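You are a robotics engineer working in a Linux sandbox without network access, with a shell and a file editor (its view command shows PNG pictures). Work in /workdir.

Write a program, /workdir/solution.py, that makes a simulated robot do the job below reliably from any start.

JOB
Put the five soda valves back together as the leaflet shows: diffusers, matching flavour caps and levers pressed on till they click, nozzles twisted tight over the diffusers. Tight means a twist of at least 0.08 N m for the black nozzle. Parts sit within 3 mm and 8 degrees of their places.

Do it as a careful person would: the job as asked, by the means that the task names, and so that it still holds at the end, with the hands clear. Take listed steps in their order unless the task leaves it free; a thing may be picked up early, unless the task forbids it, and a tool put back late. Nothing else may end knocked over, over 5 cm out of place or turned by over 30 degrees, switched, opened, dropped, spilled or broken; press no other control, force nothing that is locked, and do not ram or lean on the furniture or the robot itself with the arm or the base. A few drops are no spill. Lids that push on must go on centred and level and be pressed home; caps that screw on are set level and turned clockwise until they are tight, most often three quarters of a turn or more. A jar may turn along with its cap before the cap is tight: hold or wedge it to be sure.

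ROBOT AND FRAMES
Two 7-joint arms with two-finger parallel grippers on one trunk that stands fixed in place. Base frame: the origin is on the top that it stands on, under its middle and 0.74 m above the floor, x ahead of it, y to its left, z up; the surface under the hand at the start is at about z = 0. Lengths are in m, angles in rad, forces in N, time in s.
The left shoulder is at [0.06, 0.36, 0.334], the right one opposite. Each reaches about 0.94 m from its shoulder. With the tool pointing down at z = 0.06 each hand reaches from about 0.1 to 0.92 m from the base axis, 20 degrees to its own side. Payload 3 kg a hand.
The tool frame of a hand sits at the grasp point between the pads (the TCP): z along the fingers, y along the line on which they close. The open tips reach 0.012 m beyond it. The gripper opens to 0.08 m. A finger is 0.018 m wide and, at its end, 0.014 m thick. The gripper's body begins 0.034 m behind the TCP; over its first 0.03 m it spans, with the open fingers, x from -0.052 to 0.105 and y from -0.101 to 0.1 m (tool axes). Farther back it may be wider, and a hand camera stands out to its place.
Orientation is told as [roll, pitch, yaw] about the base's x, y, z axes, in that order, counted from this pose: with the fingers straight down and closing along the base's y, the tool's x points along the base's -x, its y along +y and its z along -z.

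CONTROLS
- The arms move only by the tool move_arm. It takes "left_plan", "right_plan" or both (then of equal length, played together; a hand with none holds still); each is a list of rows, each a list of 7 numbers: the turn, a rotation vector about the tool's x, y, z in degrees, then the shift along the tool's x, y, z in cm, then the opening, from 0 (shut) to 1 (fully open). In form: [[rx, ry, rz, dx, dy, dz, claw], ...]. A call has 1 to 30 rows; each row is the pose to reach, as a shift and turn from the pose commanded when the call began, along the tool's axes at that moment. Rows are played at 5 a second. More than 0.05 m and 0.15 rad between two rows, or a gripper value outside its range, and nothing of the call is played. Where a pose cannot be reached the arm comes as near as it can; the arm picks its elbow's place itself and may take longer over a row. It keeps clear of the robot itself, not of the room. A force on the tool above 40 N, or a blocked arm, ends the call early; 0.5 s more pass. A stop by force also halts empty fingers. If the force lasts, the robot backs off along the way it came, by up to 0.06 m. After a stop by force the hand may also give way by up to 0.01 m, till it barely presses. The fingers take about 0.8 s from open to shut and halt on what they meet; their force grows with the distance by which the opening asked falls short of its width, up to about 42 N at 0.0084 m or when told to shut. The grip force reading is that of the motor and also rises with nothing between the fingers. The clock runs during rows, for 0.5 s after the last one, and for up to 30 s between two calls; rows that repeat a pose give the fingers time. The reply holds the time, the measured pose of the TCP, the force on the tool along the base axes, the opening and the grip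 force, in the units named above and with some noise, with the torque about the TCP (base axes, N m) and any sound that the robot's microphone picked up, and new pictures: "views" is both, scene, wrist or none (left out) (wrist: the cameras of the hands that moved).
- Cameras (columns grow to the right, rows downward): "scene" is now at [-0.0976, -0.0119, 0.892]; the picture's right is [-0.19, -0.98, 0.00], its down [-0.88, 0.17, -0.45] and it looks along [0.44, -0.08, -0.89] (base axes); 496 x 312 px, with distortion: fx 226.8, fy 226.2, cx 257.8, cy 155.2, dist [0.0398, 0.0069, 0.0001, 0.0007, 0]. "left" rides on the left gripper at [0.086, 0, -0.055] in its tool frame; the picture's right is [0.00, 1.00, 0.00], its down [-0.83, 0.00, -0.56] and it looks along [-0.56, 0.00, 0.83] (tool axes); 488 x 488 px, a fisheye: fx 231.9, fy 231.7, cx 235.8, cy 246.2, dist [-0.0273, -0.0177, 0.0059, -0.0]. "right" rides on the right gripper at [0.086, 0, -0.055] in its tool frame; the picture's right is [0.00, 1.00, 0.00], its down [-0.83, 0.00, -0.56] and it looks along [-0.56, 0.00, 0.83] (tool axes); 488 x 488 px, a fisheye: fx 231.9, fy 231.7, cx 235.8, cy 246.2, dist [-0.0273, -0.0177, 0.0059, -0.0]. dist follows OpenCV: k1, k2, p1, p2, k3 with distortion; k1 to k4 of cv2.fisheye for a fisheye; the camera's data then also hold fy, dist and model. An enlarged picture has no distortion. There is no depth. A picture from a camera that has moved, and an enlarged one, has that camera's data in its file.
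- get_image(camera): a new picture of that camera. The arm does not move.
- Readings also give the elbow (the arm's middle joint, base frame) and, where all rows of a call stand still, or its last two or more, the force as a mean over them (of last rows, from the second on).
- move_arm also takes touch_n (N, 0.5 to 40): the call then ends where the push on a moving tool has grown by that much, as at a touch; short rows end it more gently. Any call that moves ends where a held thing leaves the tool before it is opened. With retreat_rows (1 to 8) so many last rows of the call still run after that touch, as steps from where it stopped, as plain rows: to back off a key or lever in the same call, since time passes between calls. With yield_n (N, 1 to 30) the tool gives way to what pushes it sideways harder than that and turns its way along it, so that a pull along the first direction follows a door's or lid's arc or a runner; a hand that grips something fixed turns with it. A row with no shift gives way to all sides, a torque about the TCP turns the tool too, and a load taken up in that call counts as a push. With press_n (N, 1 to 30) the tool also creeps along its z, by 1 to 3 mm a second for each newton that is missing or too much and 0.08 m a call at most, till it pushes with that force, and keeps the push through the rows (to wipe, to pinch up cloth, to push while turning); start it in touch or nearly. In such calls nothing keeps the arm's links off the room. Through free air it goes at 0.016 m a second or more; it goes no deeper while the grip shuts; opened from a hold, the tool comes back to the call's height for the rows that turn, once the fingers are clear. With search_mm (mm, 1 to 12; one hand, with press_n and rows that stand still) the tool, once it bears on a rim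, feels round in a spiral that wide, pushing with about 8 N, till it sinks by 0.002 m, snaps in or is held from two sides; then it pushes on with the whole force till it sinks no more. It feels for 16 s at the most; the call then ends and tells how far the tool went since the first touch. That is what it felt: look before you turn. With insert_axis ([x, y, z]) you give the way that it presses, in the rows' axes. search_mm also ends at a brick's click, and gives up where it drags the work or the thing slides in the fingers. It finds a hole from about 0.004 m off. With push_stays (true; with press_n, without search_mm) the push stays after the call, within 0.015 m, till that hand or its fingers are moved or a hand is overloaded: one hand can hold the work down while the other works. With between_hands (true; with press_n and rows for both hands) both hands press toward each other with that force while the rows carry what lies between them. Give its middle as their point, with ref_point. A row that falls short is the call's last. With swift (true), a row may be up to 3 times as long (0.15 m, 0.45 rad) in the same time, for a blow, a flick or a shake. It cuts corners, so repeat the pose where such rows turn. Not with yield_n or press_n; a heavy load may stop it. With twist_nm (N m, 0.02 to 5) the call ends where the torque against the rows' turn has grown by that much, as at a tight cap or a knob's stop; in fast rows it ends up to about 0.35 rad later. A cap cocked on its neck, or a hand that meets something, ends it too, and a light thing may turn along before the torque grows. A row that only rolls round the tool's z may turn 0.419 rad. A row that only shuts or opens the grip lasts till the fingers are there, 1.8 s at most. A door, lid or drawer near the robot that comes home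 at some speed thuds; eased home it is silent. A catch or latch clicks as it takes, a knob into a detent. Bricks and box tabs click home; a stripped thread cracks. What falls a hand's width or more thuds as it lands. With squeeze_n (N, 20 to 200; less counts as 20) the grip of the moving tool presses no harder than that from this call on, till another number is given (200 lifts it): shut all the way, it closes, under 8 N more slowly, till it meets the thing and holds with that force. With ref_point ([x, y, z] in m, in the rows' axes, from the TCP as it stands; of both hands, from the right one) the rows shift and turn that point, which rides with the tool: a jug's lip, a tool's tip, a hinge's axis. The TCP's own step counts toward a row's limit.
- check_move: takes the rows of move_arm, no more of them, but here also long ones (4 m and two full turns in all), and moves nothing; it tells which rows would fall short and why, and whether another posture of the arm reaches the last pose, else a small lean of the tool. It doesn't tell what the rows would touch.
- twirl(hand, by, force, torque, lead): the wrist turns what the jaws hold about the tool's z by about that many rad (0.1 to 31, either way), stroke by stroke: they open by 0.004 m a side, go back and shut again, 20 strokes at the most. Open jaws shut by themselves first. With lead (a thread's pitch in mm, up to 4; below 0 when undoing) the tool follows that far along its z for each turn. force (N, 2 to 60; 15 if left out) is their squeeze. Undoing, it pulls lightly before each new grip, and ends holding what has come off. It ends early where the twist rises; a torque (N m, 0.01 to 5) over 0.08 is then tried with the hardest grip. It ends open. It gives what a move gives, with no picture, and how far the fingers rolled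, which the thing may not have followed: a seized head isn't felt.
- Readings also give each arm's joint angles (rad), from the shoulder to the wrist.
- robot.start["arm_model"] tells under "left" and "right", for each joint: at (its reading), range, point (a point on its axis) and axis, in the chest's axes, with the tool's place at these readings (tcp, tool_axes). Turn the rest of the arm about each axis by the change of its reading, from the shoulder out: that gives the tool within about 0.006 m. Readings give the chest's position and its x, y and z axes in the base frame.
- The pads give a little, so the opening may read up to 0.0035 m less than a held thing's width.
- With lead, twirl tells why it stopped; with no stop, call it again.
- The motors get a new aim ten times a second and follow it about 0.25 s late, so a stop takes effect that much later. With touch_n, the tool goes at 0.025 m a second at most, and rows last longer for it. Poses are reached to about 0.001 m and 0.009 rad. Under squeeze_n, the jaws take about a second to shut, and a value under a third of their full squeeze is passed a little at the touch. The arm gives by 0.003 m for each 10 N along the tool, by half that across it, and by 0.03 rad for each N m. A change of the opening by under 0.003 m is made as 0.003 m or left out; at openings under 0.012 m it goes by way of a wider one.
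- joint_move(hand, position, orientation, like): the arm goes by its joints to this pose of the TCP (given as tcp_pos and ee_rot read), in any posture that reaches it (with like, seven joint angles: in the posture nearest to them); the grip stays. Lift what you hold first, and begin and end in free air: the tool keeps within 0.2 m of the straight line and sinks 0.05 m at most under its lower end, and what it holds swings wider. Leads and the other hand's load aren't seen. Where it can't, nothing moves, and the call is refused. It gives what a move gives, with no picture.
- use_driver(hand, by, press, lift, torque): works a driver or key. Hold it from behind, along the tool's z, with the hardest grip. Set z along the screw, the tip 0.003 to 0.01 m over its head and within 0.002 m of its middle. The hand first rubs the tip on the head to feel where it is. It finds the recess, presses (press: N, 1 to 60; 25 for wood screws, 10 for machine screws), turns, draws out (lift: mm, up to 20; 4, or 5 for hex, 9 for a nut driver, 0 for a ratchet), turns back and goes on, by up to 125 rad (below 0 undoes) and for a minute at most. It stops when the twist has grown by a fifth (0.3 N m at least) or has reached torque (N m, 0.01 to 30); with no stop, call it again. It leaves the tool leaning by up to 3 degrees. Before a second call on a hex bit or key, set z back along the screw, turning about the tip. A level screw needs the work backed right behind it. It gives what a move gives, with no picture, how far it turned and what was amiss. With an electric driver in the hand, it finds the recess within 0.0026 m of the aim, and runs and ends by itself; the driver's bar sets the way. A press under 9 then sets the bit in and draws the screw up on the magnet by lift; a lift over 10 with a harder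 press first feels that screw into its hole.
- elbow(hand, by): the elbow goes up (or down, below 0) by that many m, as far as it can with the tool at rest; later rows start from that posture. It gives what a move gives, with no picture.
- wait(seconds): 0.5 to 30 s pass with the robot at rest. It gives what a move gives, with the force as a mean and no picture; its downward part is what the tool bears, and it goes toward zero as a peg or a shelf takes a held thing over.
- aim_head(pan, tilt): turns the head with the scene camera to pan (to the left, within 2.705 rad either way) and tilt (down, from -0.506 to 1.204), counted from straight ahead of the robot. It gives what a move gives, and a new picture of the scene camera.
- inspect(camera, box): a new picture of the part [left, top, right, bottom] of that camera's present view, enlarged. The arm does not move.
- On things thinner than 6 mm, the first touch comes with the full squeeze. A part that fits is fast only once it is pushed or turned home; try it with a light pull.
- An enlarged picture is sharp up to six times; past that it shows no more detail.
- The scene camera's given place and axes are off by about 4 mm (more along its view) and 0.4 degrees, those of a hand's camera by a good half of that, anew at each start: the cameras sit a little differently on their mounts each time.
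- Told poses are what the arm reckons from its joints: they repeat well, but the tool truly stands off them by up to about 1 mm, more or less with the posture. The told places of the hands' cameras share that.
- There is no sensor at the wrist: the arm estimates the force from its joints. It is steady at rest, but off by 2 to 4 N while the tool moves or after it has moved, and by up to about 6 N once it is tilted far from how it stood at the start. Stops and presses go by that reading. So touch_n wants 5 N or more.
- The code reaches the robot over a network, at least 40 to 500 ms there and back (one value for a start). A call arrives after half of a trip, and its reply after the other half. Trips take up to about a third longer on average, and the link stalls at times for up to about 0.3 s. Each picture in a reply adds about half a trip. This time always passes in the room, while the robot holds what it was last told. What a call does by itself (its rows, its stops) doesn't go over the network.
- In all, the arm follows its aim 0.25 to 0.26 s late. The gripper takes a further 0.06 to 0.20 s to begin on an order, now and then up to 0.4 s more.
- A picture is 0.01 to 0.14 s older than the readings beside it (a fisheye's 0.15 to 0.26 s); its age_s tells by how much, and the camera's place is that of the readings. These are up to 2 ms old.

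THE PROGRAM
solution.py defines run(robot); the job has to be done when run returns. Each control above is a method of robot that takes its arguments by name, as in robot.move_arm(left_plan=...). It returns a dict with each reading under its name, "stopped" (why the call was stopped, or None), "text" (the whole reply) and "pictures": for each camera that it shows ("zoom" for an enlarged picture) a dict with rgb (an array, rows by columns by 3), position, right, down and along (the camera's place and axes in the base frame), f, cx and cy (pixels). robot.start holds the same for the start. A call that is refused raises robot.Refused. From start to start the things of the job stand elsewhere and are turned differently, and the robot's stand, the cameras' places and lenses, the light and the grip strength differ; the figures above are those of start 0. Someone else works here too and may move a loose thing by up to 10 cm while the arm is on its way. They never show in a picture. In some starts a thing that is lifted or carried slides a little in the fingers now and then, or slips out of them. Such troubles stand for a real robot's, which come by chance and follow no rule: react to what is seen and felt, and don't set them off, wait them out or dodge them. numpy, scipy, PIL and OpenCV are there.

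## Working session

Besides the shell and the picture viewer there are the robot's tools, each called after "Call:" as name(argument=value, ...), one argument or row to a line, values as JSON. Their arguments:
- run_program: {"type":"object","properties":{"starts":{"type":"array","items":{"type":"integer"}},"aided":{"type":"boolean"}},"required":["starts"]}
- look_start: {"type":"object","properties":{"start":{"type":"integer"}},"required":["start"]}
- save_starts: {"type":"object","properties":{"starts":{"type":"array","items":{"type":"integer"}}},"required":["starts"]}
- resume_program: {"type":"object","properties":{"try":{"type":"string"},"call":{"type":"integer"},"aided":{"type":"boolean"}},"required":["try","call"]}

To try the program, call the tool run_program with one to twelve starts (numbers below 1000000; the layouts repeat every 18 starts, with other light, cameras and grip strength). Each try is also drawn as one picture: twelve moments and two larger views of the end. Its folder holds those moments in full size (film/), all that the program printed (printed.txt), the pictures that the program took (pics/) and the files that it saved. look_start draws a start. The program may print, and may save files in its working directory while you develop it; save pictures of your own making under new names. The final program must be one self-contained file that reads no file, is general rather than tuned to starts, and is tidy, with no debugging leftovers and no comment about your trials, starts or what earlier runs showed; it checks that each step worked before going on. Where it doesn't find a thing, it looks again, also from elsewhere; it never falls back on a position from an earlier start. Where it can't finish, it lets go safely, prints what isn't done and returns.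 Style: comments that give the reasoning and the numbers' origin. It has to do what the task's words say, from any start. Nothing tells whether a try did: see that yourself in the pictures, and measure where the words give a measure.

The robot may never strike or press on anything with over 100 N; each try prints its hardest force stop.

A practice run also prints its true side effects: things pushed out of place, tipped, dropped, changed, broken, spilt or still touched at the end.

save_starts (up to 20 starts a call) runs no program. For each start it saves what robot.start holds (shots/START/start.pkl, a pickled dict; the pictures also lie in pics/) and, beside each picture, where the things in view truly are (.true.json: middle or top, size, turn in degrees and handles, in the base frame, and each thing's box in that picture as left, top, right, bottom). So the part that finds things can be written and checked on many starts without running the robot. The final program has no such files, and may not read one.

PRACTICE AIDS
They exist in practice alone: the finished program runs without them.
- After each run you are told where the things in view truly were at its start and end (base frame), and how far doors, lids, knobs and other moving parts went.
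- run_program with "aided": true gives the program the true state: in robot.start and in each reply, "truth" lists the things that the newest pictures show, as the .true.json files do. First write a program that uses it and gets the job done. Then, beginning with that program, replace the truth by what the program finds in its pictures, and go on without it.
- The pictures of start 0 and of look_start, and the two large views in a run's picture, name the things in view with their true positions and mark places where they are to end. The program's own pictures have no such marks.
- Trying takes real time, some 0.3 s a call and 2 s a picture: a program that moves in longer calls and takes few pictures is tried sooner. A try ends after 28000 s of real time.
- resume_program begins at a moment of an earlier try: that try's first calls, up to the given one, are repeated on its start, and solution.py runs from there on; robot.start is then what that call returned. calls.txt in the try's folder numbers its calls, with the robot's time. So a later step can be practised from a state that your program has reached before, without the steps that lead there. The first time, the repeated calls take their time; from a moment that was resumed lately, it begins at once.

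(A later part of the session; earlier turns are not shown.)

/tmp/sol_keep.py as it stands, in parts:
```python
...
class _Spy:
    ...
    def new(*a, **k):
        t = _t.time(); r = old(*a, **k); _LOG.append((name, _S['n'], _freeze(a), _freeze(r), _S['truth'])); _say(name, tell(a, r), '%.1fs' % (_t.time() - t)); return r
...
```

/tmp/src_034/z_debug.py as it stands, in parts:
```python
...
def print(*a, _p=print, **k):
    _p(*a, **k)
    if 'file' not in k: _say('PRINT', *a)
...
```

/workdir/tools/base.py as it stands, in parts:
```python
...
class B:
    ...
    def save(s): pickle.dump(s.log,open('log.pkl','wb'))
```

```bash
cd /workdir; ls runs | tail -15; ls runs/034_start207; cat runs/034_start207/printed.txt; md5sum solution.py; wc -l solution.py
```

```text
033_start81
033_start82
033_start83
033_start85
033_start89
034_start200
034_start201
034_start202
034_start203
034_start204
034_start205
034_start206
034_start207
034_start208
034_start209
calls.txt
film
film.png
pics
printed.txt
solution.py
Looking again: stopped in row 2 (right hand): the force on the tool passed its limit at 40 N (the readings are from after the stop); the commanded pose is now the measured one
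Looking again: the black lever is not on its seat
c01e44b8b1487e50a78ace6bc34c5c0c  solution.py
2057 solution.py
```

View /workdir/runs/034_start207/film.png

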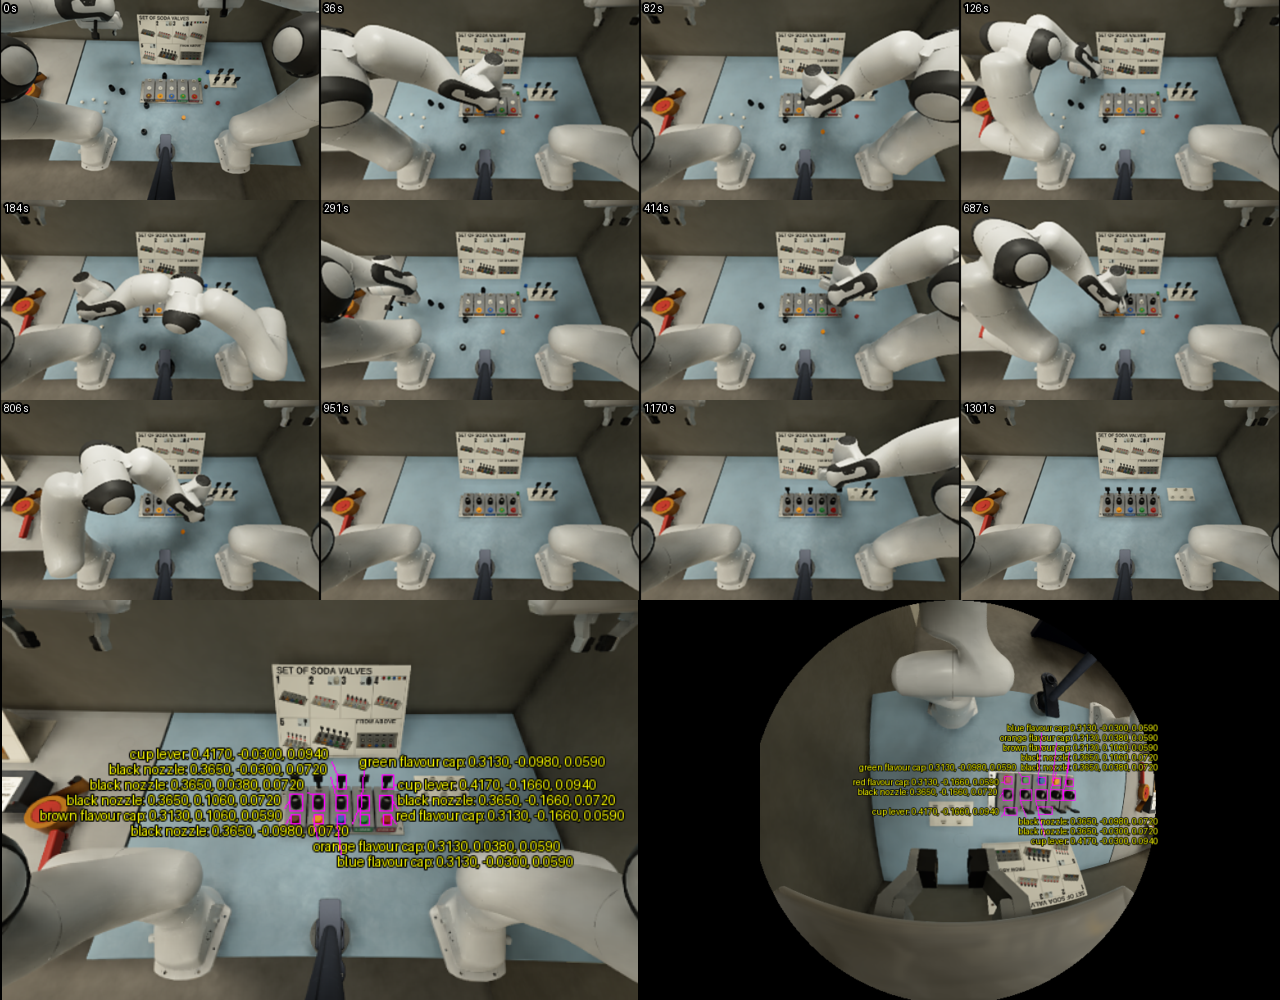

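```bash
cd /workdir; for s in 200 201 202 203 204 205 206 207 208 209; do echo $s $(ls runs/034_start$s/pics | grep png | tail -3) ; done; ls runs/034_start207/film; tail -12 runs/034_start207/calls.txt | cut -c1-200
```

```text
200 764_right.png 765_zoom.png 773_zoom.png
201 791_right.png 792_zoom.png 805_zoom.png
202 775_right.png 776_zoom.png 786_zoom.png
203 772_right.png 773_zoom.png 781_zoom.png
204 804_right.png 805_zoom.png 814_zoom.png
205 875_right.png 876_zoom.png 884_zoom.png
206 807_right.png 808_zoom.png 817_zoom.png
207 839_right.png 840_zoom.png 848_zoom.png
208 789_right.png 790_zoom.png 800_zoom.png
209 792_right.png 793_zoom.png 804_zoom.png
00_0s.png
01_36s.png
02_82s.png
03_126s.png
04_184s.png
05_291s.png
06_414s.png
07_687s.png
08_806s.png
09_951s.png
10_1170s.png
11_1301s.png
783 1284.1 s move_arm
784 1285.5 s move_arm
785 1288.3 s move_arm
786 1289.8 s move_arm
787 1291.3 s move_arm
788 1292.9 s move_arm
789 1294.6 s move_arm
790 1294.8 s inspect
791 1296.9 s joint_move
792 1298.5 s joint_move
793 1300.2 s joint_move
794 1301.4 s wait
```

```bash
cd /workdir; cat > tools/ends.py <<'E'
import sys,glob,os
from PIL import Image, ImageDraw
run=sys.argv[1]
ds=sorted(glob.glob(f'runs/{run}_start*'))
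ims=[]
for d in ds:
    z=sorted(glob.glob(d+'/pics/*_zoom.png'),key=lambda p:int(os.path.basename(p).split('_')[0]))
    f=sorted(glob.glob(d+'/film/*.png'))[-1]
    im=Image.open(f).convert('RGB')
    print(d,im.size,Image.open(z[-1]).size)
    w,h=im.size
    c=im.crop((int(w*.27),int(h*.3),int(w*.77),int(h*.75))).resize((640,360),Image.LANCZOS)
    ImageDraw.Draw(c).text((4,4),d,fill='yellow')
    ims.append(c)
n=len(ims)
M=Image.new('RGB',(1280,360*((n+1)//2)))
for i,c in enumerate(ims): M.paste(c,(640*(i%2),360*(i//2)))
M.save(f'/tmp/ends_{run}.png')
E
python3 tools/ends.py 034
```

```text
runs/034_start200 (640, 400) (488, 488)
runs/034_start201 (640, 400) (488, 488)
runs/034_start202 (640, 400) (488, 488)
runs/034_start203 (640, 400) (488, 488)
runs/034_start204 (640, 400) (488, 488)
runs/034_start205 (640, 400) (488, 488)
runs/034_start206 (640, 400) (488, 488)
runs/034_start207 (640, 400) (488, 488)
runs/034_start208 (640, 400) (488, 488)
runs/034_start209 (640, 400) (488, 488)
```

View /tmp/ends_034.png

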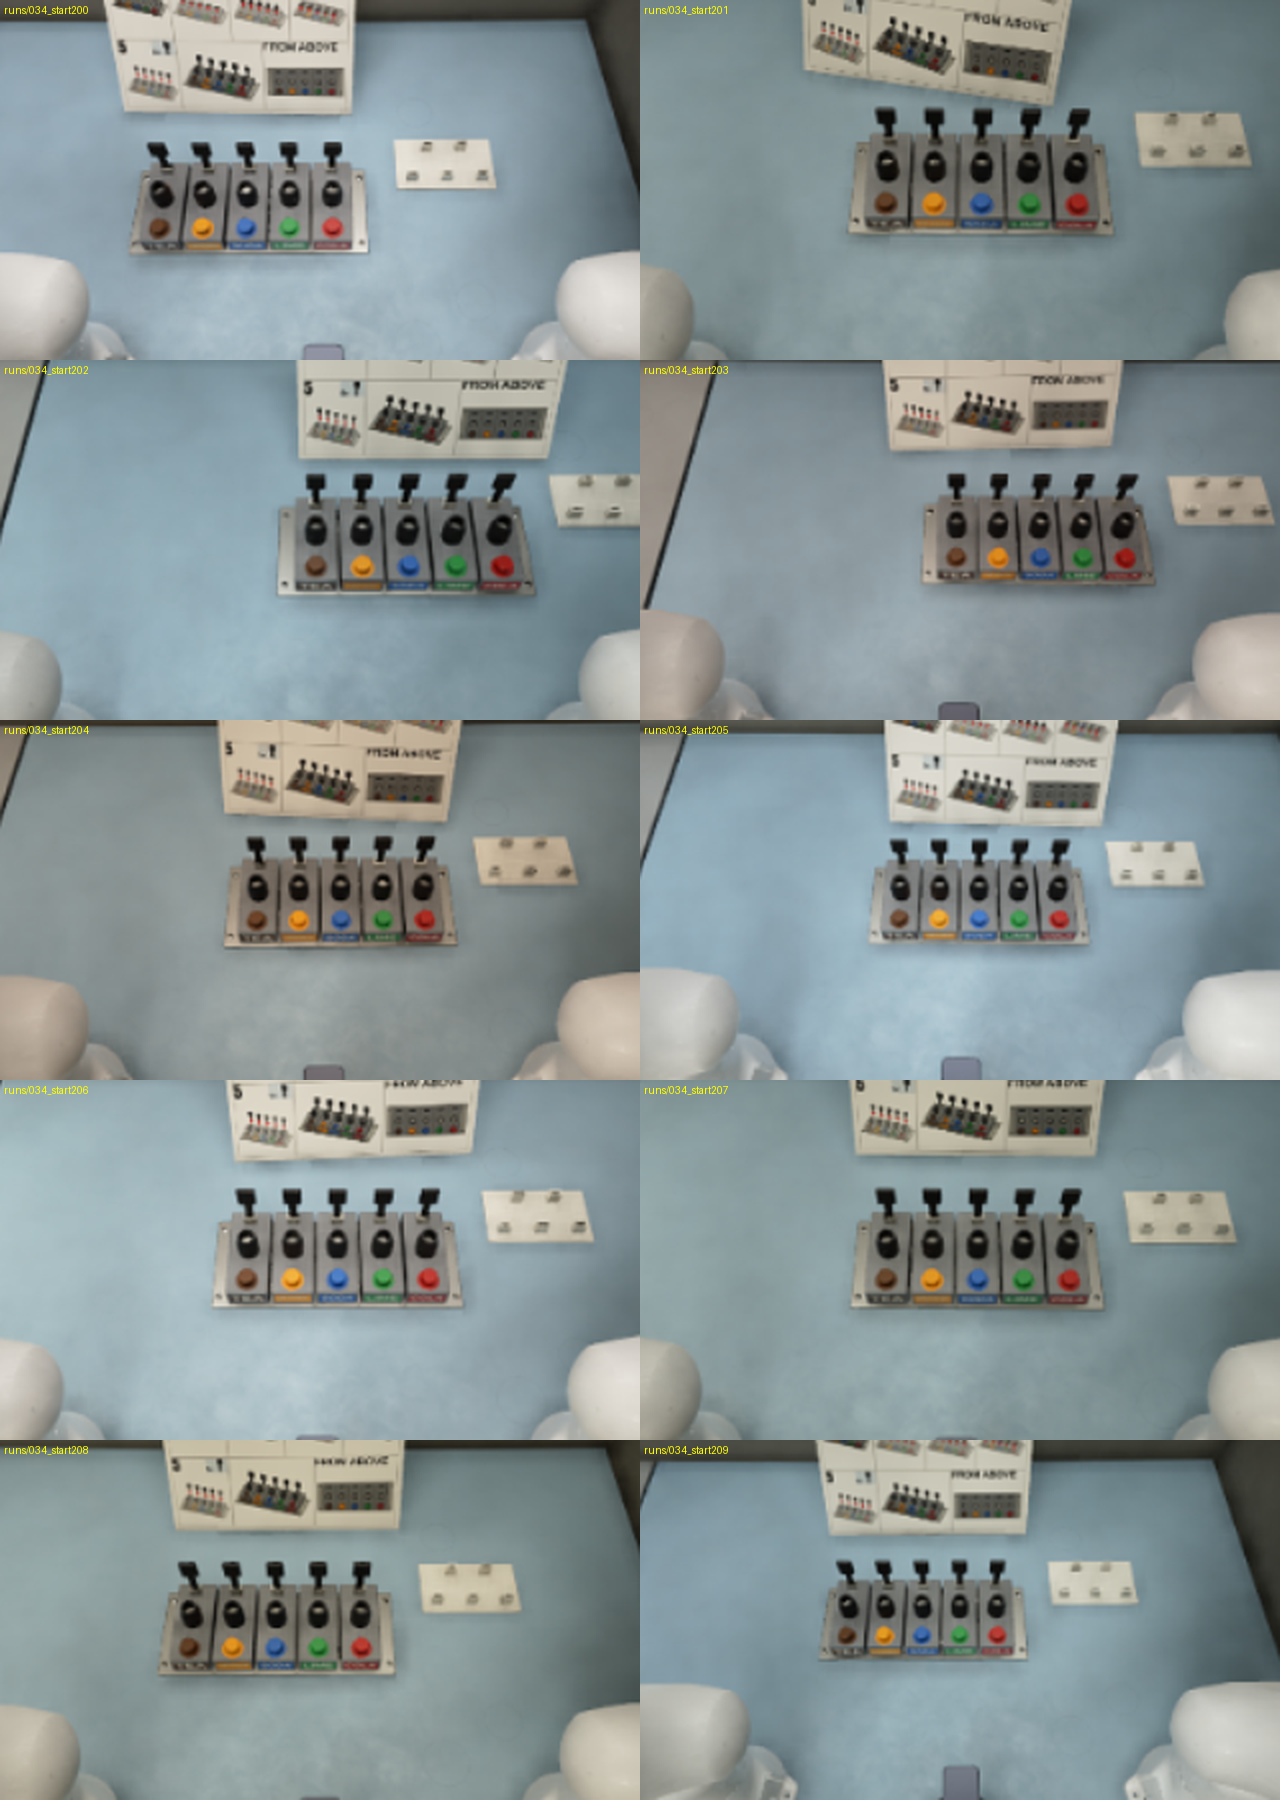

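Call:
run_program(
  starts=[210,211,212,213,214,215,216,217,228,238],
)

```text
start 210: the program ran to its end; ended at 2119 s after 1083 calls; force stops 0; side effects: none; picture: runs/035_start210/film.png
truly, at the start (base frame, m): white diffuser middle [0.544, 0.048, 0.011], turned 13.0 degrees; white diffuser middle [0.411, 0.08, 0.011], turned 124.0 degrees; white diffuser middle [0.223, 0.004, 0.011], turned -87.0 degrees; white diffuser middle [0.56, 0.297, 0.011], turned 69.0 degrees; white diffuser middle [0.244, 0.245, 0.011], turned 159.0 degrees; black nozzle middle [0.342, 0.208, 0.022], turned -92.0 degrees; black nozzle middle [0.198, -0.056, 0.022], turned -92.0 degrees; black nozzle middle [0.269, -0.057, 0.022], turned 25.0 degrees; black nozzle middle [0.457, 0.217, 0.022], turned -1.0 degrees; black nozzle middle [0.651, 0.14, 0.022], turned 8.0 degrees; brown flavour cap middle [0.3, -0.455, 0.009], turned -92.0 degrees; orange flavour cap middle [0.2, -0.195, 0.009], turned -133.0 degrees; blue flavour cap middle [0.274, -0.312, 0.009], turned -175.0 degrees; green flavour cap middle [0.144, -0.436, 0.009], turned 107.0 degrees; red flavour cap middle [0.496, -0.573, 0.009], turned 130.0 degrees; cup lever middle [0.425, -0.405, 0.05], turned -90.0 degrees
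truly, at the end (base frame, m): white diffuser middle [0.365, -0.198, 0.067], turned 23.0 degrees; black nozzle middle [0.365, -0.266, 0.072], turned 119.0 degrees; black nozzle middle [0.365, -0.062, 0.072], turned 20.0 degrees; black nozzle middle [0.365, -0.198, 0.072], turned -95.0 degrees; black nozzle middle [0.365, -0.13, 0.072], turned -136.0 degrees; black nozzle middle [0.365, 0.006, 0.072], turned -141.0 degrees; brown flavour cap middle [0.313, 0.006, 0.059], turned 72.0 degrees; orange flavour cap middle [0.313, -0.062, 0.059], turned 36.0 degrees; blue flavour cap middle [0.313, -0.13, 0.059], turned 174.0 degrees; green flavour cap middle [0.313, -0.198, 0.059], turned 36.0 degrees; red flavour cap middle [0.313, -0.266, 0.059], turned -125.0 degrees; cup lever middle [0.417, -0.198, 0.094], turned -91.0 degrees; cup lever middle [0.417, -0.266, 0.094], turned -90.0 degrees; cup lever middle [0.417, -0.13, 0.094], turned -90.0 degrees; cup lever middle [0.417, -0.062, 0.094], turned -89.0 degrees; cup lever middle [0.417, 0.006, 0.094], turned -91.0 degrees
Looking again: the white diffuser is not where it was
Looking again: the black lever does not go on
Looking again: the black lever is not on its seat
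Looking again: the right arm does not get there
Looking again: no lever is in view and in reach

start 211: the program ran to its end; ended at 1500 s after 846 calls; force stops 1, the hardest at 40 N; side effects: none; picture: runs/035_start211/film.png
truly, at the start (base frame, m): white diffuser middle [0.322, 0.353, 0.011], turned 62.0 degrees; white diffuser middle [0.535, 0.291, 0.011], turned 20.0 degrees; white diffuser middle [0.29, 0.413, 0.011], turned 58.0 degrees; white diffuser middle [0.444, 0.52, 0.011], turned 137.0 degrees; white diffuser middle [0.256, 0.32, 0.011], turned 139.0 degrees; black nozzle middle [0.46, 0.215, 0.022], turned 0.0 degrees; black nozzle middle [0.591, 0.494, 0.022], turned -114.0 degrees; black nozzle middle [0.204, 0.489, 0.022], turned -122.0 degrees; black nozzle middle [0.466, 0.097, 0.022], turned 146.0 degrees; black nozzle middle [0.376, 0.431, 0.022], turned 153.0 degrees; brown flavour cap middle [0.629, -0.224, 0.009], turned 16.0 degrees; orange flavour cap middle [0.158, -0.276, 0.009], turned 29.0 degrees; blue flavour cap middle [0.352, -0.274, 0.009], turned 138.0 degrees; green flavour cap middle [0.231, -0.406, 0.009], turned 82.0 degrees; red flavour cap middle [0.145, -0.022, 0.009], turned -144.0 degrees; cup lever middle [0.425, -0.205, 0.05], turned -90.0 degrees
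truly, at the end (base frame, m): white diffuser middle [0.365, 0.002, 0.067], turned 179.0 degrees; black nozzle middle [0.365, 0.138, 0.072], turned -45.0 degrees; black nozzle middle [0.365, -0.066, 0.072], turned 37.0 degrees; black nozzle middle [0.365, 0.002, 0.072], turned 49.0 degrees; black nozzle middle [0.365, 0.07, 0.072], turned -79.0 degrees; black nozzle middle [0.365, 0.206, 0.072], turned 4.0 degrees; brown flavour cap middle [0.313, 0.206, 0.059], turned -74.0 degrees; orange flavour cap middle [0.313, 0.138, 0.059], turned -68.0 degrees; blue flavour cap middle [0.313, 0.07, 0.059], turned 137.0 degrees; green flavour cap middle [0.313, 0.002, 0.059], turned -89.0 degrees; red flavour cap middle [0.313, -0.066, 0.059], turned -159.0 degrees; cup lever middle [0.417, 0.138, 0.094], turned -90.0 degrees; cup lever middle [0.417, -0.066, 0.094], turned -90.0 degrees; cup lever middle [0.417, 0.206, 0.094], turned -90.0 degrees; cup lever middle [0.417, 0.002, 0.094], turned -90.0 degrees; cup lever middle [0.417, 0.07, 0.094], turned -90.0 degrees
Looking again: the left arm does not get there
Looking again: the right arm does not get there

start 212: the program ran to its end; ended at 1440 s after 816 calls; force stops 0; side effects: none; picture: runs/035_start212/film.png
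truly, at the start (base frame, m): white diffuser middle [0.177, -0.186, 0.011], turned -93.0 degrees; white diffuser middle [0.444, 0.184, 0.011], turned 93.0 degrees; white diffuser middle [0.482, -0.001, 0.011], turned -30.0 degrees; black nozzle middle [0.247, 0.144, 0.022], turned -15.0 degrees; black nozzle middle [0.17, -0.024, 0.022], turned 42.0 degrees; black nozzle middle [0.364, 0.08, 0.022], turned -22.0 degrees; black nozzle middle [0.448, 0.091, 0.022], turned 90.0 degrees; black nozzle middle [0.241, -0.011, 0.022], turned 0.0 degrees; brown flavour cap middle [0.411, -0.44, 0.009], turned 109.0 degrees; orange flavour cap middle [0.206, -0.329, 0.009], turned 26.0 degrees; blue flavour cap middle [0.551, -0.562, 0.009], turned 43.0 degrees; green flavour cap middle [0.249, -0.67, 0.009], turned -32.0 degrees; red flavour cap middle [0.449, -0.278, 0.009], turned 95.0 degrees; cup lever middle [0.375, -0.505, 0.05], turned -90.0 degrees; cup lever middle [0.375, -0.565, 0.05], turned -90.0 degrees; cup lever middle [0.375, -0.625, 0.05], turned -90.0 degrees
truly, at the end (base frame, m): white diffuser middle [0.315, -0.366, 0.067], turned 42.0 degrees; black nozzle middle [0.315, -0.094, 0.072], turned -164.0 degrees; black nozzle middle [0.315, -0.298, 0.072], turned 142.0 degrees; black nozzle middle [0.315, -0.23, 0.072], turned -155.0 degrees; black nozzle middle [0.315, -0.366, 0.072], turned -36.0 degrees; black nozzle middle [0.315, -0.162, 0.072], turned -160.0 degrees; brown flavour cap middle [0.263, -0.094, 0.059], turned -176.0 degrees; orange flavour cap middle [0.263, -0.162, 0.059], turned -133.0 degrees; blue flavour cap middle [0.263, -0.23, 0.059], turned 3.0 degrees; green flavour cap middle [0.263, -0.298, 0.059], turned -33.0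 degrees; red flavour cap middle [0.263, -0.366, 0.059], turned 99.0 degrees; cup lever middle [0.367, -0.162, 0.094], turned -90.0 degrees; cup lever middle [0.367, -0.366, 0.094], turned -90.0 degrees; cup lever middle [0.367, -0.094, 0.094], turned -90.0 degrees; cup lever middle [0.367, -0.298, 0.094], turned -90.0 degrees; cup lever middle [0.367, -0.23, 0.094], turned -90.0 degrees

start 213: the program ran to its end; ended at 1553 s after 794 calls; force stops 0; side effects: none; picture: runs/035_start213/film.png
truly, at the start (base frame, m): white diffuser middle [0.52, 0.079, 0.011], turned -146.0 degrees; white diffuser middle [0.184, 0.38, 0.011], turned 42.0 degrees; white diffuser middle [0.41, 0.435, 0.011], turned -112.0 degrees; white diffuser middle [0.179, 0.045, 0.011], turned 152.0 degrees; black nozzle middle [0.136, 0.158, 0.022], turned 25.0 degrees; black nozzle middle [0.575, 0.292, 0.022], turned 20.0 degrees; black nozzle middle [0.233, 0.227, 0.022], turned -8.0 degrees; black nozzle middle [0.488, 0.189, 0.022], turned 125.0 degrees; black nozzle middle [0.486, 0.292, 0.022], turned 16.0 degrees; brown flavour cap middle [0.49, -0.202, 0.009], turned -12.0 degrees; orange flavour cap middle [0.494, 0.016, 0.009], turned -152.0 degrees; blue flavour cap middle [0.562, -0.414, 0.009], turned 117.0 degrees; green flavour cap middle [0.499, -0.463, 0.009], turned -129.0 degrees; red flavour cap middle [0.3, -0.3, 0.009], turned -126.0 degrees; cup lever middle [0.425, -0.305, 0.05], turned -90.0 degrees; cup lever middle [0.425, -0.365, 0.05], turned -90.0 degrees
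truly, at the end (base frame, m): white diffuser middle [0.365, 0.038, 0.067], turned -170.0 degrees; white diffuser middle [0.365, 0.106, 0.067], turned -114.0 degrees; black nozzle middle [0.365, -0.098, 0.072], turned -72.0 degrees; black nozzle middle [0.365, -0.03, 0.072], turned -99.0 degrees; black nozzle middle [0.365, 0.038, 0.072], turned -129.0 degrees; black nozzle middle [0.365, 0.106, 0.072], turned -25.0 degrees; black nozzle middle [0.365, -0.166, 0.072], turned -152.0 degrees; brown flavour cap middle [0.313, 0.106, 0.059], turned -37.0 degrees; orange flavour cap middle [0.313, 0.038, 0.059], turned 17.0 degrees; blue flavour cap middle [0.313, -0.03, 0.059], turned -13.0 degrees; green flavour cap middle [0.313, -0.098, 0.059], turned 91.0 degrees; red flavour cap middle [0.313, -0.166, 0.059], turned -140.0 degrees; cup lever middle [0.417, 0.106, 0.094], turned -90.0 degrees; cup lever middle [0.417, 0.038, 0.094], turned -90.0 degrees; cup lever middle [0.417, -0.03, 0.094], turned -90.0 degrees; cup lever middle [0.417, -0.166, 0.094], turned -90.0 degrees
Looking again: the white diffuser is not where it was

start 214: the program ran to its end; ended at 1231 s after 772 calls; force stops 0; side effects: none; picture: runs/035_start214/film.png
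truly, at the start (base frame, m): white diffuser middle [0.312, 0.473, 0.011], turned 157.0 degrees; white diffuser middle [0.194, 0.381, 0.011], turned 122.0 degrees; white diffuser middle [0.255, 0.068, 0.011], turned 123.0 degrees; white diffuser middle [0.362, 0.42, 0.011], turned 25.0 degrees; white diffuser middle [0.512, 0.044, 0.011], turned -158.0 degrees; black nozzle middle [0.428, 0.275, 0.022], turned -57.0 degrees; black nozzle middle [0.293, 0.295, 0.022], turned 93.0 degrees; black nozzle middle [0.47, 0.183, 0.022], turned -39.0 degrees; black nozzle middle [0.269, 0.414, 0.022], turned 179.0 degrees; black nozzle middle [0.173, 0.222, 0.022], turned -66.0 degrees; brown flavour cap middle [0.479, -0.149, 0.009], turned -41.0 degrees; orange flavour cap middle [0.542, -0.291, 0.009], turned 117.0 degrees; blue flavour cap middle [0.559, -0.352, 0.009], turned 167.0 degrees; green flavour cap middle [0.161, -0.132, 0.009], turned -98.0 degrees; red flavour cap middle [0.462, -0.031, 0.009], turned 147.0 degrees; cup lever middle [0.425, -0.305, 0.05], turned -90.0 degrees
truly, at the end (base frame, m): white diffuser middle [0.365, -0.098, 0.067], turned 157.0 degrees; white diffuser middle [0.365, 0.106, 0.067], turned 57.0 degrees; white diffuser middle [0.365, -0.166, 0.067], turned -138.0 degrees; black nozzle middle [0.365, 0.106, 0.072], turned 114.0 degrees; black nozzle middle [0.365, -0.166, 0.072], turned -87.0 degrees; black nozzle middle [0.365, -0.03, 0.072], turned 87.0 degrees; black nozzle middle [0.365, -0.098, 0.072], turned 2.0 degrees; black nozzle middle [0.365, 0.038, 0.072], turned 62.0 degrees; brown flavour cap middle [0.313, 0.106, 0.059], turned 134.0 degrees; orange flavour cap middle [0.313, 0.038, 0.059], turned -62.0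 degrees; blue flavour cap middle [0.313, -0.03, 0.059], turned -31.0 degrees; green flavour cap middle [0.313, -0.098, 0.059], turned -99.0 degrees; red flavour cap middle [0.313, -0.166, 0.059], turned -33.0 degrees; cup lever middle [0.417, -0.166, 0.094], turned -90.0 degrees; cup lever middle [0.417, 0.038, 0.094], turned -90.0 degrees; cup lever middle [0.417, 0.106, 0.094], turned -89.0 degrees

start 215: the program ran to its end; ended at 1212 s after 738 calls; force stops 0; side effects: none; picture: runs/035_start215/film.png
truly, at the start (base frame, m): white diffuser middle [0.531, 0.439, 0.011], turned -53.0 degrees; white diffuser middle [0.473, 0.197, 0.011], turned 98.0 degrees; white diffuser middle [0.349, 0.411, 0.011], turned 148.0 degrees; white diffuser middle [0.472, 0.326, 0.011], turned -103.0 degrees; black nozzle middle [0.271, 0.425, 0.022], turned -60.0 degrees; black nozzle middle [0.44, 0.139, 0.022], turned -100.0 degrees; black nozzle middle [0.266, 0.311, 0.022], turned 176.0 degrees; black nozzle middle [0.389, 0.348, 0.022], turned -170.0 degrees; black nozzle middle [0.375, 0.288, 0.022], turned 57.0 degrees; brown flavour cap middle [0.087, -0.058, 0.009], turned 143.0 degrees; orange flavour cap middle [0.379, -0.482, 0.009], turned 146.0 degrees; blue flavour cap middle [0.194, -0.06, 0.009], turned -165.0 degrees; green flavour cap middle [0.282, -0.416, 0.009], turned 177.0 degrees; red flavour cap middle [0.05, -0.213, 0.009], turned 3.0 degrees; cup lever middle [0.375, -0.255, 0.05], turned -90.0 degrees; cup lever middle [0.375, -0.315, 0.05], turned -90.0 degrees
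truly, at the end (base frame, m): white diffuser middle [0.315, 0.088, 0.067], turned 99.0 degrees; white diffuser middle [0.315, 0.02, 0.067], turned -41.0 degrees; white diffuser middle [0.315, 0.156, 0.067], turned -79.0 degrees; black nozzle middle [0.315, -0.048, 0.072], turned 120.0 degrees; black nozzle middle [0.315, 0.02, 0.072], turned 118.0 degrees; black nozzle middle [0.315, 0.088, 0.072], turned -23.0 degrees; black nozzle middle [0.315, 0.156, 0.072], turned -20.0 degrees; black nozzle middle [0.315, -0.116, 0.072], turned -133.0 degrees; brown flavour cap middle [0.263, 0.156, 0.059], turned -33.0 degrees; orange flavour cap middle [0.263, 0.088, 0.059], turned 96.0 degrees; blue flavour cap middle [0.263, 0.02, 0.059], turned -174.0 degrees; green flavour cap middle [0.263, -0.048, 0.059], turned -54.0 degrees; red flavour cap middle [0.263, -0.116, 0.059], turned 133.0 degrees; cup lever middle [0.367, 0.156, 0.094], turned -90.0 degrees; cup lever middle [0.367, 0.088, 0.094], turned -90.0 degrees; cup lever middle [0.367, 0.02, 0.094], turned -90.0 degrees

start 216: the program ran to its end; ended at 1278 s after 771 calls; force stops 0; side effects: none; picture: runs/035_start216/film.png
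truly, at the start (base frame, m): white diffuser middle [0.347, 0.097, 0.011], turned -175.0 degrees; white diffuser middle [0.278, -0.041, 0.011], turned -128.0 degrees; white diffuser middle [0.594, 0.296, 0.011], turned 70.0 degrees; white diffuser middle [0.493, -0.026, 0.011], turned 111.0 degrees; white diffuser middle [0.472, 0.039, 0.011], turned -174.0 degrees; black nozzle middle [0.39, 0.275, 0.022], turned -32.0 degrees; black nozzle middle [0.264, 0.014, 0.022], turned -69.0 degrees; black nozzle middle [0.32, 0.166, 0.022], turned -40.0 degrees; black nozzle middle [0.17, 0.027, 0.022], turned 72.0 degrees; black nozzle middle [0.484, -0.176, 0.022], turned 136.0 degrees; brown flavour cap middle [0.272, -0.472, 0.009], turned -142.0 degrees; orange flavour cap middle [0.512, -0.323, 0.009], turned 150.0 degrees; blue flavour cap middle [0.342, -0.353, 0.009], turned -178.0 degrees; green flavour cap middle [0.247, -0.219, 0.009], turned 23.0 degrees; red flavour cap middle [0.365, -0.476, 0.009], turned 130.0 degrees; cup lever middle [0.425, -0.405, 0.05], turned -90.0 degrees
truly, at the end (base frame, m): white diffuser middle [0.365, -0.198, 0.067], turned -127.0 degrees; black nozzle middle [0.365, -0.266, 0.072], turned 110.0 degrees; black nozzle middle [0.365, 0.006, 0.072], turned 84.0 degrees; black nozzle middle [0.365, -0.13, 0.072], turned -174.0 degrees; black nozzle middle [0.365, -0.062, 0.072], turned -138.0 degrees; black nozzle middle [0.365, -0.198, 0.072], turned 16.0 degrees; brown flavour cap middle [0.313, 0.006, 0.059], turned 34.0 degrees; orange flavour cap middle [0.313, -0.062, 0.059], turned 129.0 degrees; blue flavour cap middle [0.313, -0.13, 0.059], turned 80.0 degrees; green flavour cap middle [0.313, -0.198, 0.059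], turned 13.0 degrees; red flavour cap middle [0.313, -0.266, 0.059], turned -72.0 degrees; cup lever middle [0.417, -0.13, 0.094], turned -90.0 degrees; cup lever middle [0.417, -0.266, 0.094], turned -90.0 degrees; cup lever middle [0.417, -0.198, 0.094], turned -90.0 degrees; cup lever middle [0.417, 0.006, 0.094], turned -91.0 degrees; cup lever middle [0.417, -0.062, 0.094], turned -90.0 degrees

start 217: the program ran to its end; ended at 1486 s after 927 calls; force stops 0; side effects: none; picture: runs/035_start217/film.png
truly, at the start (base frame, m): white diffuser middle [0.568, 0.264, 0.011], turned 174.0 degrees; white diffuser middle [0.188, 0.229, 0.011], turned -90.0 degrees; white diffuser middle [0.5, -0.109, 0.011], turned 43.0 degrees; white diffuser middle [0.558, 0.136, 0.011], turned 57.0 degrees; white diffuser middle [0.278, -0.017, 0.011], turned 146.0 degrees; black nozzle middle [0.507, 0.206, 0.022], turned 32.0 degrees; black nozzle middle [0.274, 0.314, 0.022], turned -63.0 degrees; black nozzle middle [0.392, 0.092, 0.022], turned 75.0 degrees; black nozzle middle [0.609, 0.331, 0.022], turned -108.0 degrees; black nozzle middle [0.137, -0.05, 0.022], turned 38.0 degrees; brown flavour cap middle [0.495, -0.171, 0.009], turned 146.0 degrees; orange flavour cap middle [0.327, -0.453, 0.009], turned -121.0 degrees; blue flavour cap middle [0.271, -0.452, 0.009], turned 57.0 degrees; green flavour cap middle [0.14, -0.149, 0.009], turned -121.0 degrees; red flavour cap middle [0.249, -0.174, 0.009], turned -78.0 degrees; cup lever middle [0.425, -0.405, 0.05], turned -90.0 degrees
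truly, at the end (base frame, m): white diffuser middle [0.365, -0.13, 0.067], turned -90.0 degrees; white diffuser middle [0.365, -0.266, 0.067], turned 56.0 degrees; white diffuser middle [0.365, -0.198, 0.067], turned -33.0 degrees; black nozzle middle [0.365, 0.006, 0.072], turned -176.0 degrees; black nozzle middle [0.365, -0.198, 0.072], turned 38.0 degrees; black nozzle middle [0.365, -0.13, 0.072], turned -59.0 degrees; black nozzle middle [0.365, -0.062, 0.072], turned 9.0 degrees; black nozzle middle [0.365, -0.266, 0.072], turned 168.0 degrees; brown flavour cap middle [0.313, 0.006, 0.059], turned 133.0 degrees; orange flavour cap middle [0.313, -0.062, 0.059], turned 49.0 degrees; blue flavour cap middle [0.313, -0.13, 0.059], turned -138.0 degrees; green flavour cap middle [0.313, -0.198, 0.059], turned -121.0 degrees; red flavour cap middle [0.313, -0.266, 0.059], turned -63.0 degrees; cup lever middle [0.417, 0.006, 0.094], turned -90.0 degrees; cup lever middle [0.417, -0.198, 0.094], turned -90.0 degrees; cup lever middle [0.417, -0.13, 0.094], turned -90.0 degrees
Looking again: the black nozzle slipped out of the fingers
Looking again: no nozzle is in view and in reach
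Looking again: no nozzle is in view and in reach
Looking again: the green cap slipped out of the fingers
Looking again: the fingers missed the green cap

start 228: the program ran to its end; ended at 1202 s after 753 calls; force stops 1, the hardest at 40 N; side effects: none; picture: runs/035_start228/film.png
truly, at the start (base frame, m): white diffuser middle [0.544, 0.048, 0.011], turned 13.0 degrees; white diffuser middle [0.411, 0.08, 0.011], turned 124.0 degrees; white diffuser middle [0.56, 0.297, 0.011], turned 69.0 degrees; black nozzle middle [0.342, 0.208, 0.022], turned -92.0 degrees; black nozzle middle [0.198, -0.056, 0.022], turned -92.0 degrees; black nozzle middle [0.269, -0.057, 0.022], turned 25.0 degrees; black nozzle middle [0.457, 0.217, 0.022], turned -1.0 degrees; black nozzle middle [0.651, 0.14, 0.022], turned 8.0 degrees; brown flavour cap middle [0.3, -0.455, 0.009], turned -92.0 degrees; orange flavour cap middle [0.2, -0.195, 0.009], turned -133.0 degrees; blue flavour cap middle [0.274, -0.312, 0.009], turned -175.0 degrees; red flavour cap middle [0.496, -0.573, 0.009], turned 130.0 degrees; cup lever middle [0.425, -0.405, 0.05], turned -90.0 degrees; cup lever middle [0.425, -0.465, 0.05], turned -90.0 degrees; cup lever middle [0.425, -0.525, 0.05], turned -90.0 degrees; cup lever middle [0.485, -0.435, 0.05], turned -90.0 degrees
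truly, at the end (base frame, m): black nozzle middle [0.365, -0.266, 0.072], turned 121.0 degrees; black nozzle middle [0.365, -0.198, 0.072], turned 150.0 degrees; black nozzle middle [0.365, -0.062, 0.072], turned 146.0 degrees; black nozzle middle [0.365, -0.13, 0.072], turned -135.0 degrees; black nozzle middle [0.365, 0.006, 0.072], turned -139.0 degrees; brown flavour cap middle [0.313, 0.006, 0.059], turned 73.0 degrees; orange flavour cap middle [0.313, -0.062, 0.059], turned 48.0 degrees; blue flavour cap middle [0.313, -0.13, 0.059], turned 170.0 degrees; green flavour cap middle [0.313, -0.198, 0.059], turned 60.0 degrees; red flavour cap middle [0.313, -0.266, 0.059], turned -126.0 degrees; cup lever middle [0.417, 0.006, 0.094], turned -90.0 degrees; cup lever middle [0.417, -0.198, 0.094], turned -90.0 degrees; cup lever middle [0.417, -0.13, 0.094], turned -90.0 degrees; cup lever middle [0.417, -0.062, 0.094], turned -89.0 degrees; cup lever middle [0.417, -0.266, 0.094], turned -90.0 degrees

start 238: the program ran to its end; ended at 1257 s after 800 calls; force stops 0; side effects: none; picture: runs/035_start238/film.png
truly, at the start (base frame, m): white diffuser middle [0.64, 0.085, 0.011], turned -173.0 degrees; white diffuser middle [0.234, -0.093, 0.011], turned -102.0 degrees; white diffuser middle [0.193, 0.033, 0.011], turned -23.0 degrees; white diffuser middle [0.483, -0.04, 0.011], turned 13.0 degrees; black nozzle middle [0.19, 0.125, 0.022], turned 0.0 degrees; black nozzle middle [0.11, -0.089, 0.022], turned 179.0 degrees; black nozzle middle [0.473, -0.12, 0.022], turned -60.0 degrees; black nozzle middle [0.462, 0.06, 0.022], turned -104.0 degrees; black nozzle middle [0.287, 0.117, 0.022], turned 132.0 degrees; brown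 flavour cap middle [0.586, -0.555, 0.009], turned -99.0 degrees; orange flavour cap middle [0.655, -0.473, 0.009], turned -107.0 degrees; blue flavour cap middle [0.263, -0.136, 0.009], turned 124.0 degrees; green flavour cap middle [0.272, -0.458, 0.009], turned -179.0 degrees; red flavour cap middle [0.215, -0.407, 0.009], turned -75.0 degrees; cup lever middle [0.425, -0.405, 0.05], turned -90.0 degrees; cup lever middle [0.425, -0.465, 0.05], turned -90.0 degrees
truly, at the end (base frame, m): white diffuser middle [0.365, -0.198, 0.067], turned -126.0 degrees; white diffuser middle [0.365, -0.13, 0.067], turned -92.0 degrees; white diffuser middle [0.365, -0.266, 0.067], turned 61.0 degrees; black nozzle middle [0.365, 0.006, 0.072], turned 151.0 degrees; black nozzle middle [0.365, -0.062, 0.072], turned -82.0 degrees; black nozzle middle [0.365, -0.198, 0.072], turned 72.0 degrees; black nozzle middle [0.365, -0.13, 0.072], turned -159.0 degrees; black nozzle middle [0.365, -0.266, 0.072], turned 20.0 degrees; brown flavour cap middle [0.313, 0.006, 0.059], turned -123.0 degrees; orange flavour cap middle [0.313, -0.062, 0.059], turned 163.0 degrees; blue flavour cap middle [0.313, -0.13, 0.059], turned 123.0 degrees; green flavour cap middle [0.313, -0.198, 0.059], turned 63.0 degrees; red flavour cap middle [0.313, -0.266, 0.059], turned 45.0 degrees; cup lever middle [0.417, -0.062, 0.094], turned -90.0 degrees; cup lever middle [0.417, 0.006, 0.094], turned -90.0 degrees; cup lever middle [0.417, -0.266, 0.094], turned -90.0 degrees
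Looking again: the black nozzle is not where it was
```

```bash
cd /workdir; python3 tools/ends.py 035 >/dev/null
```

```text
(no output)
```

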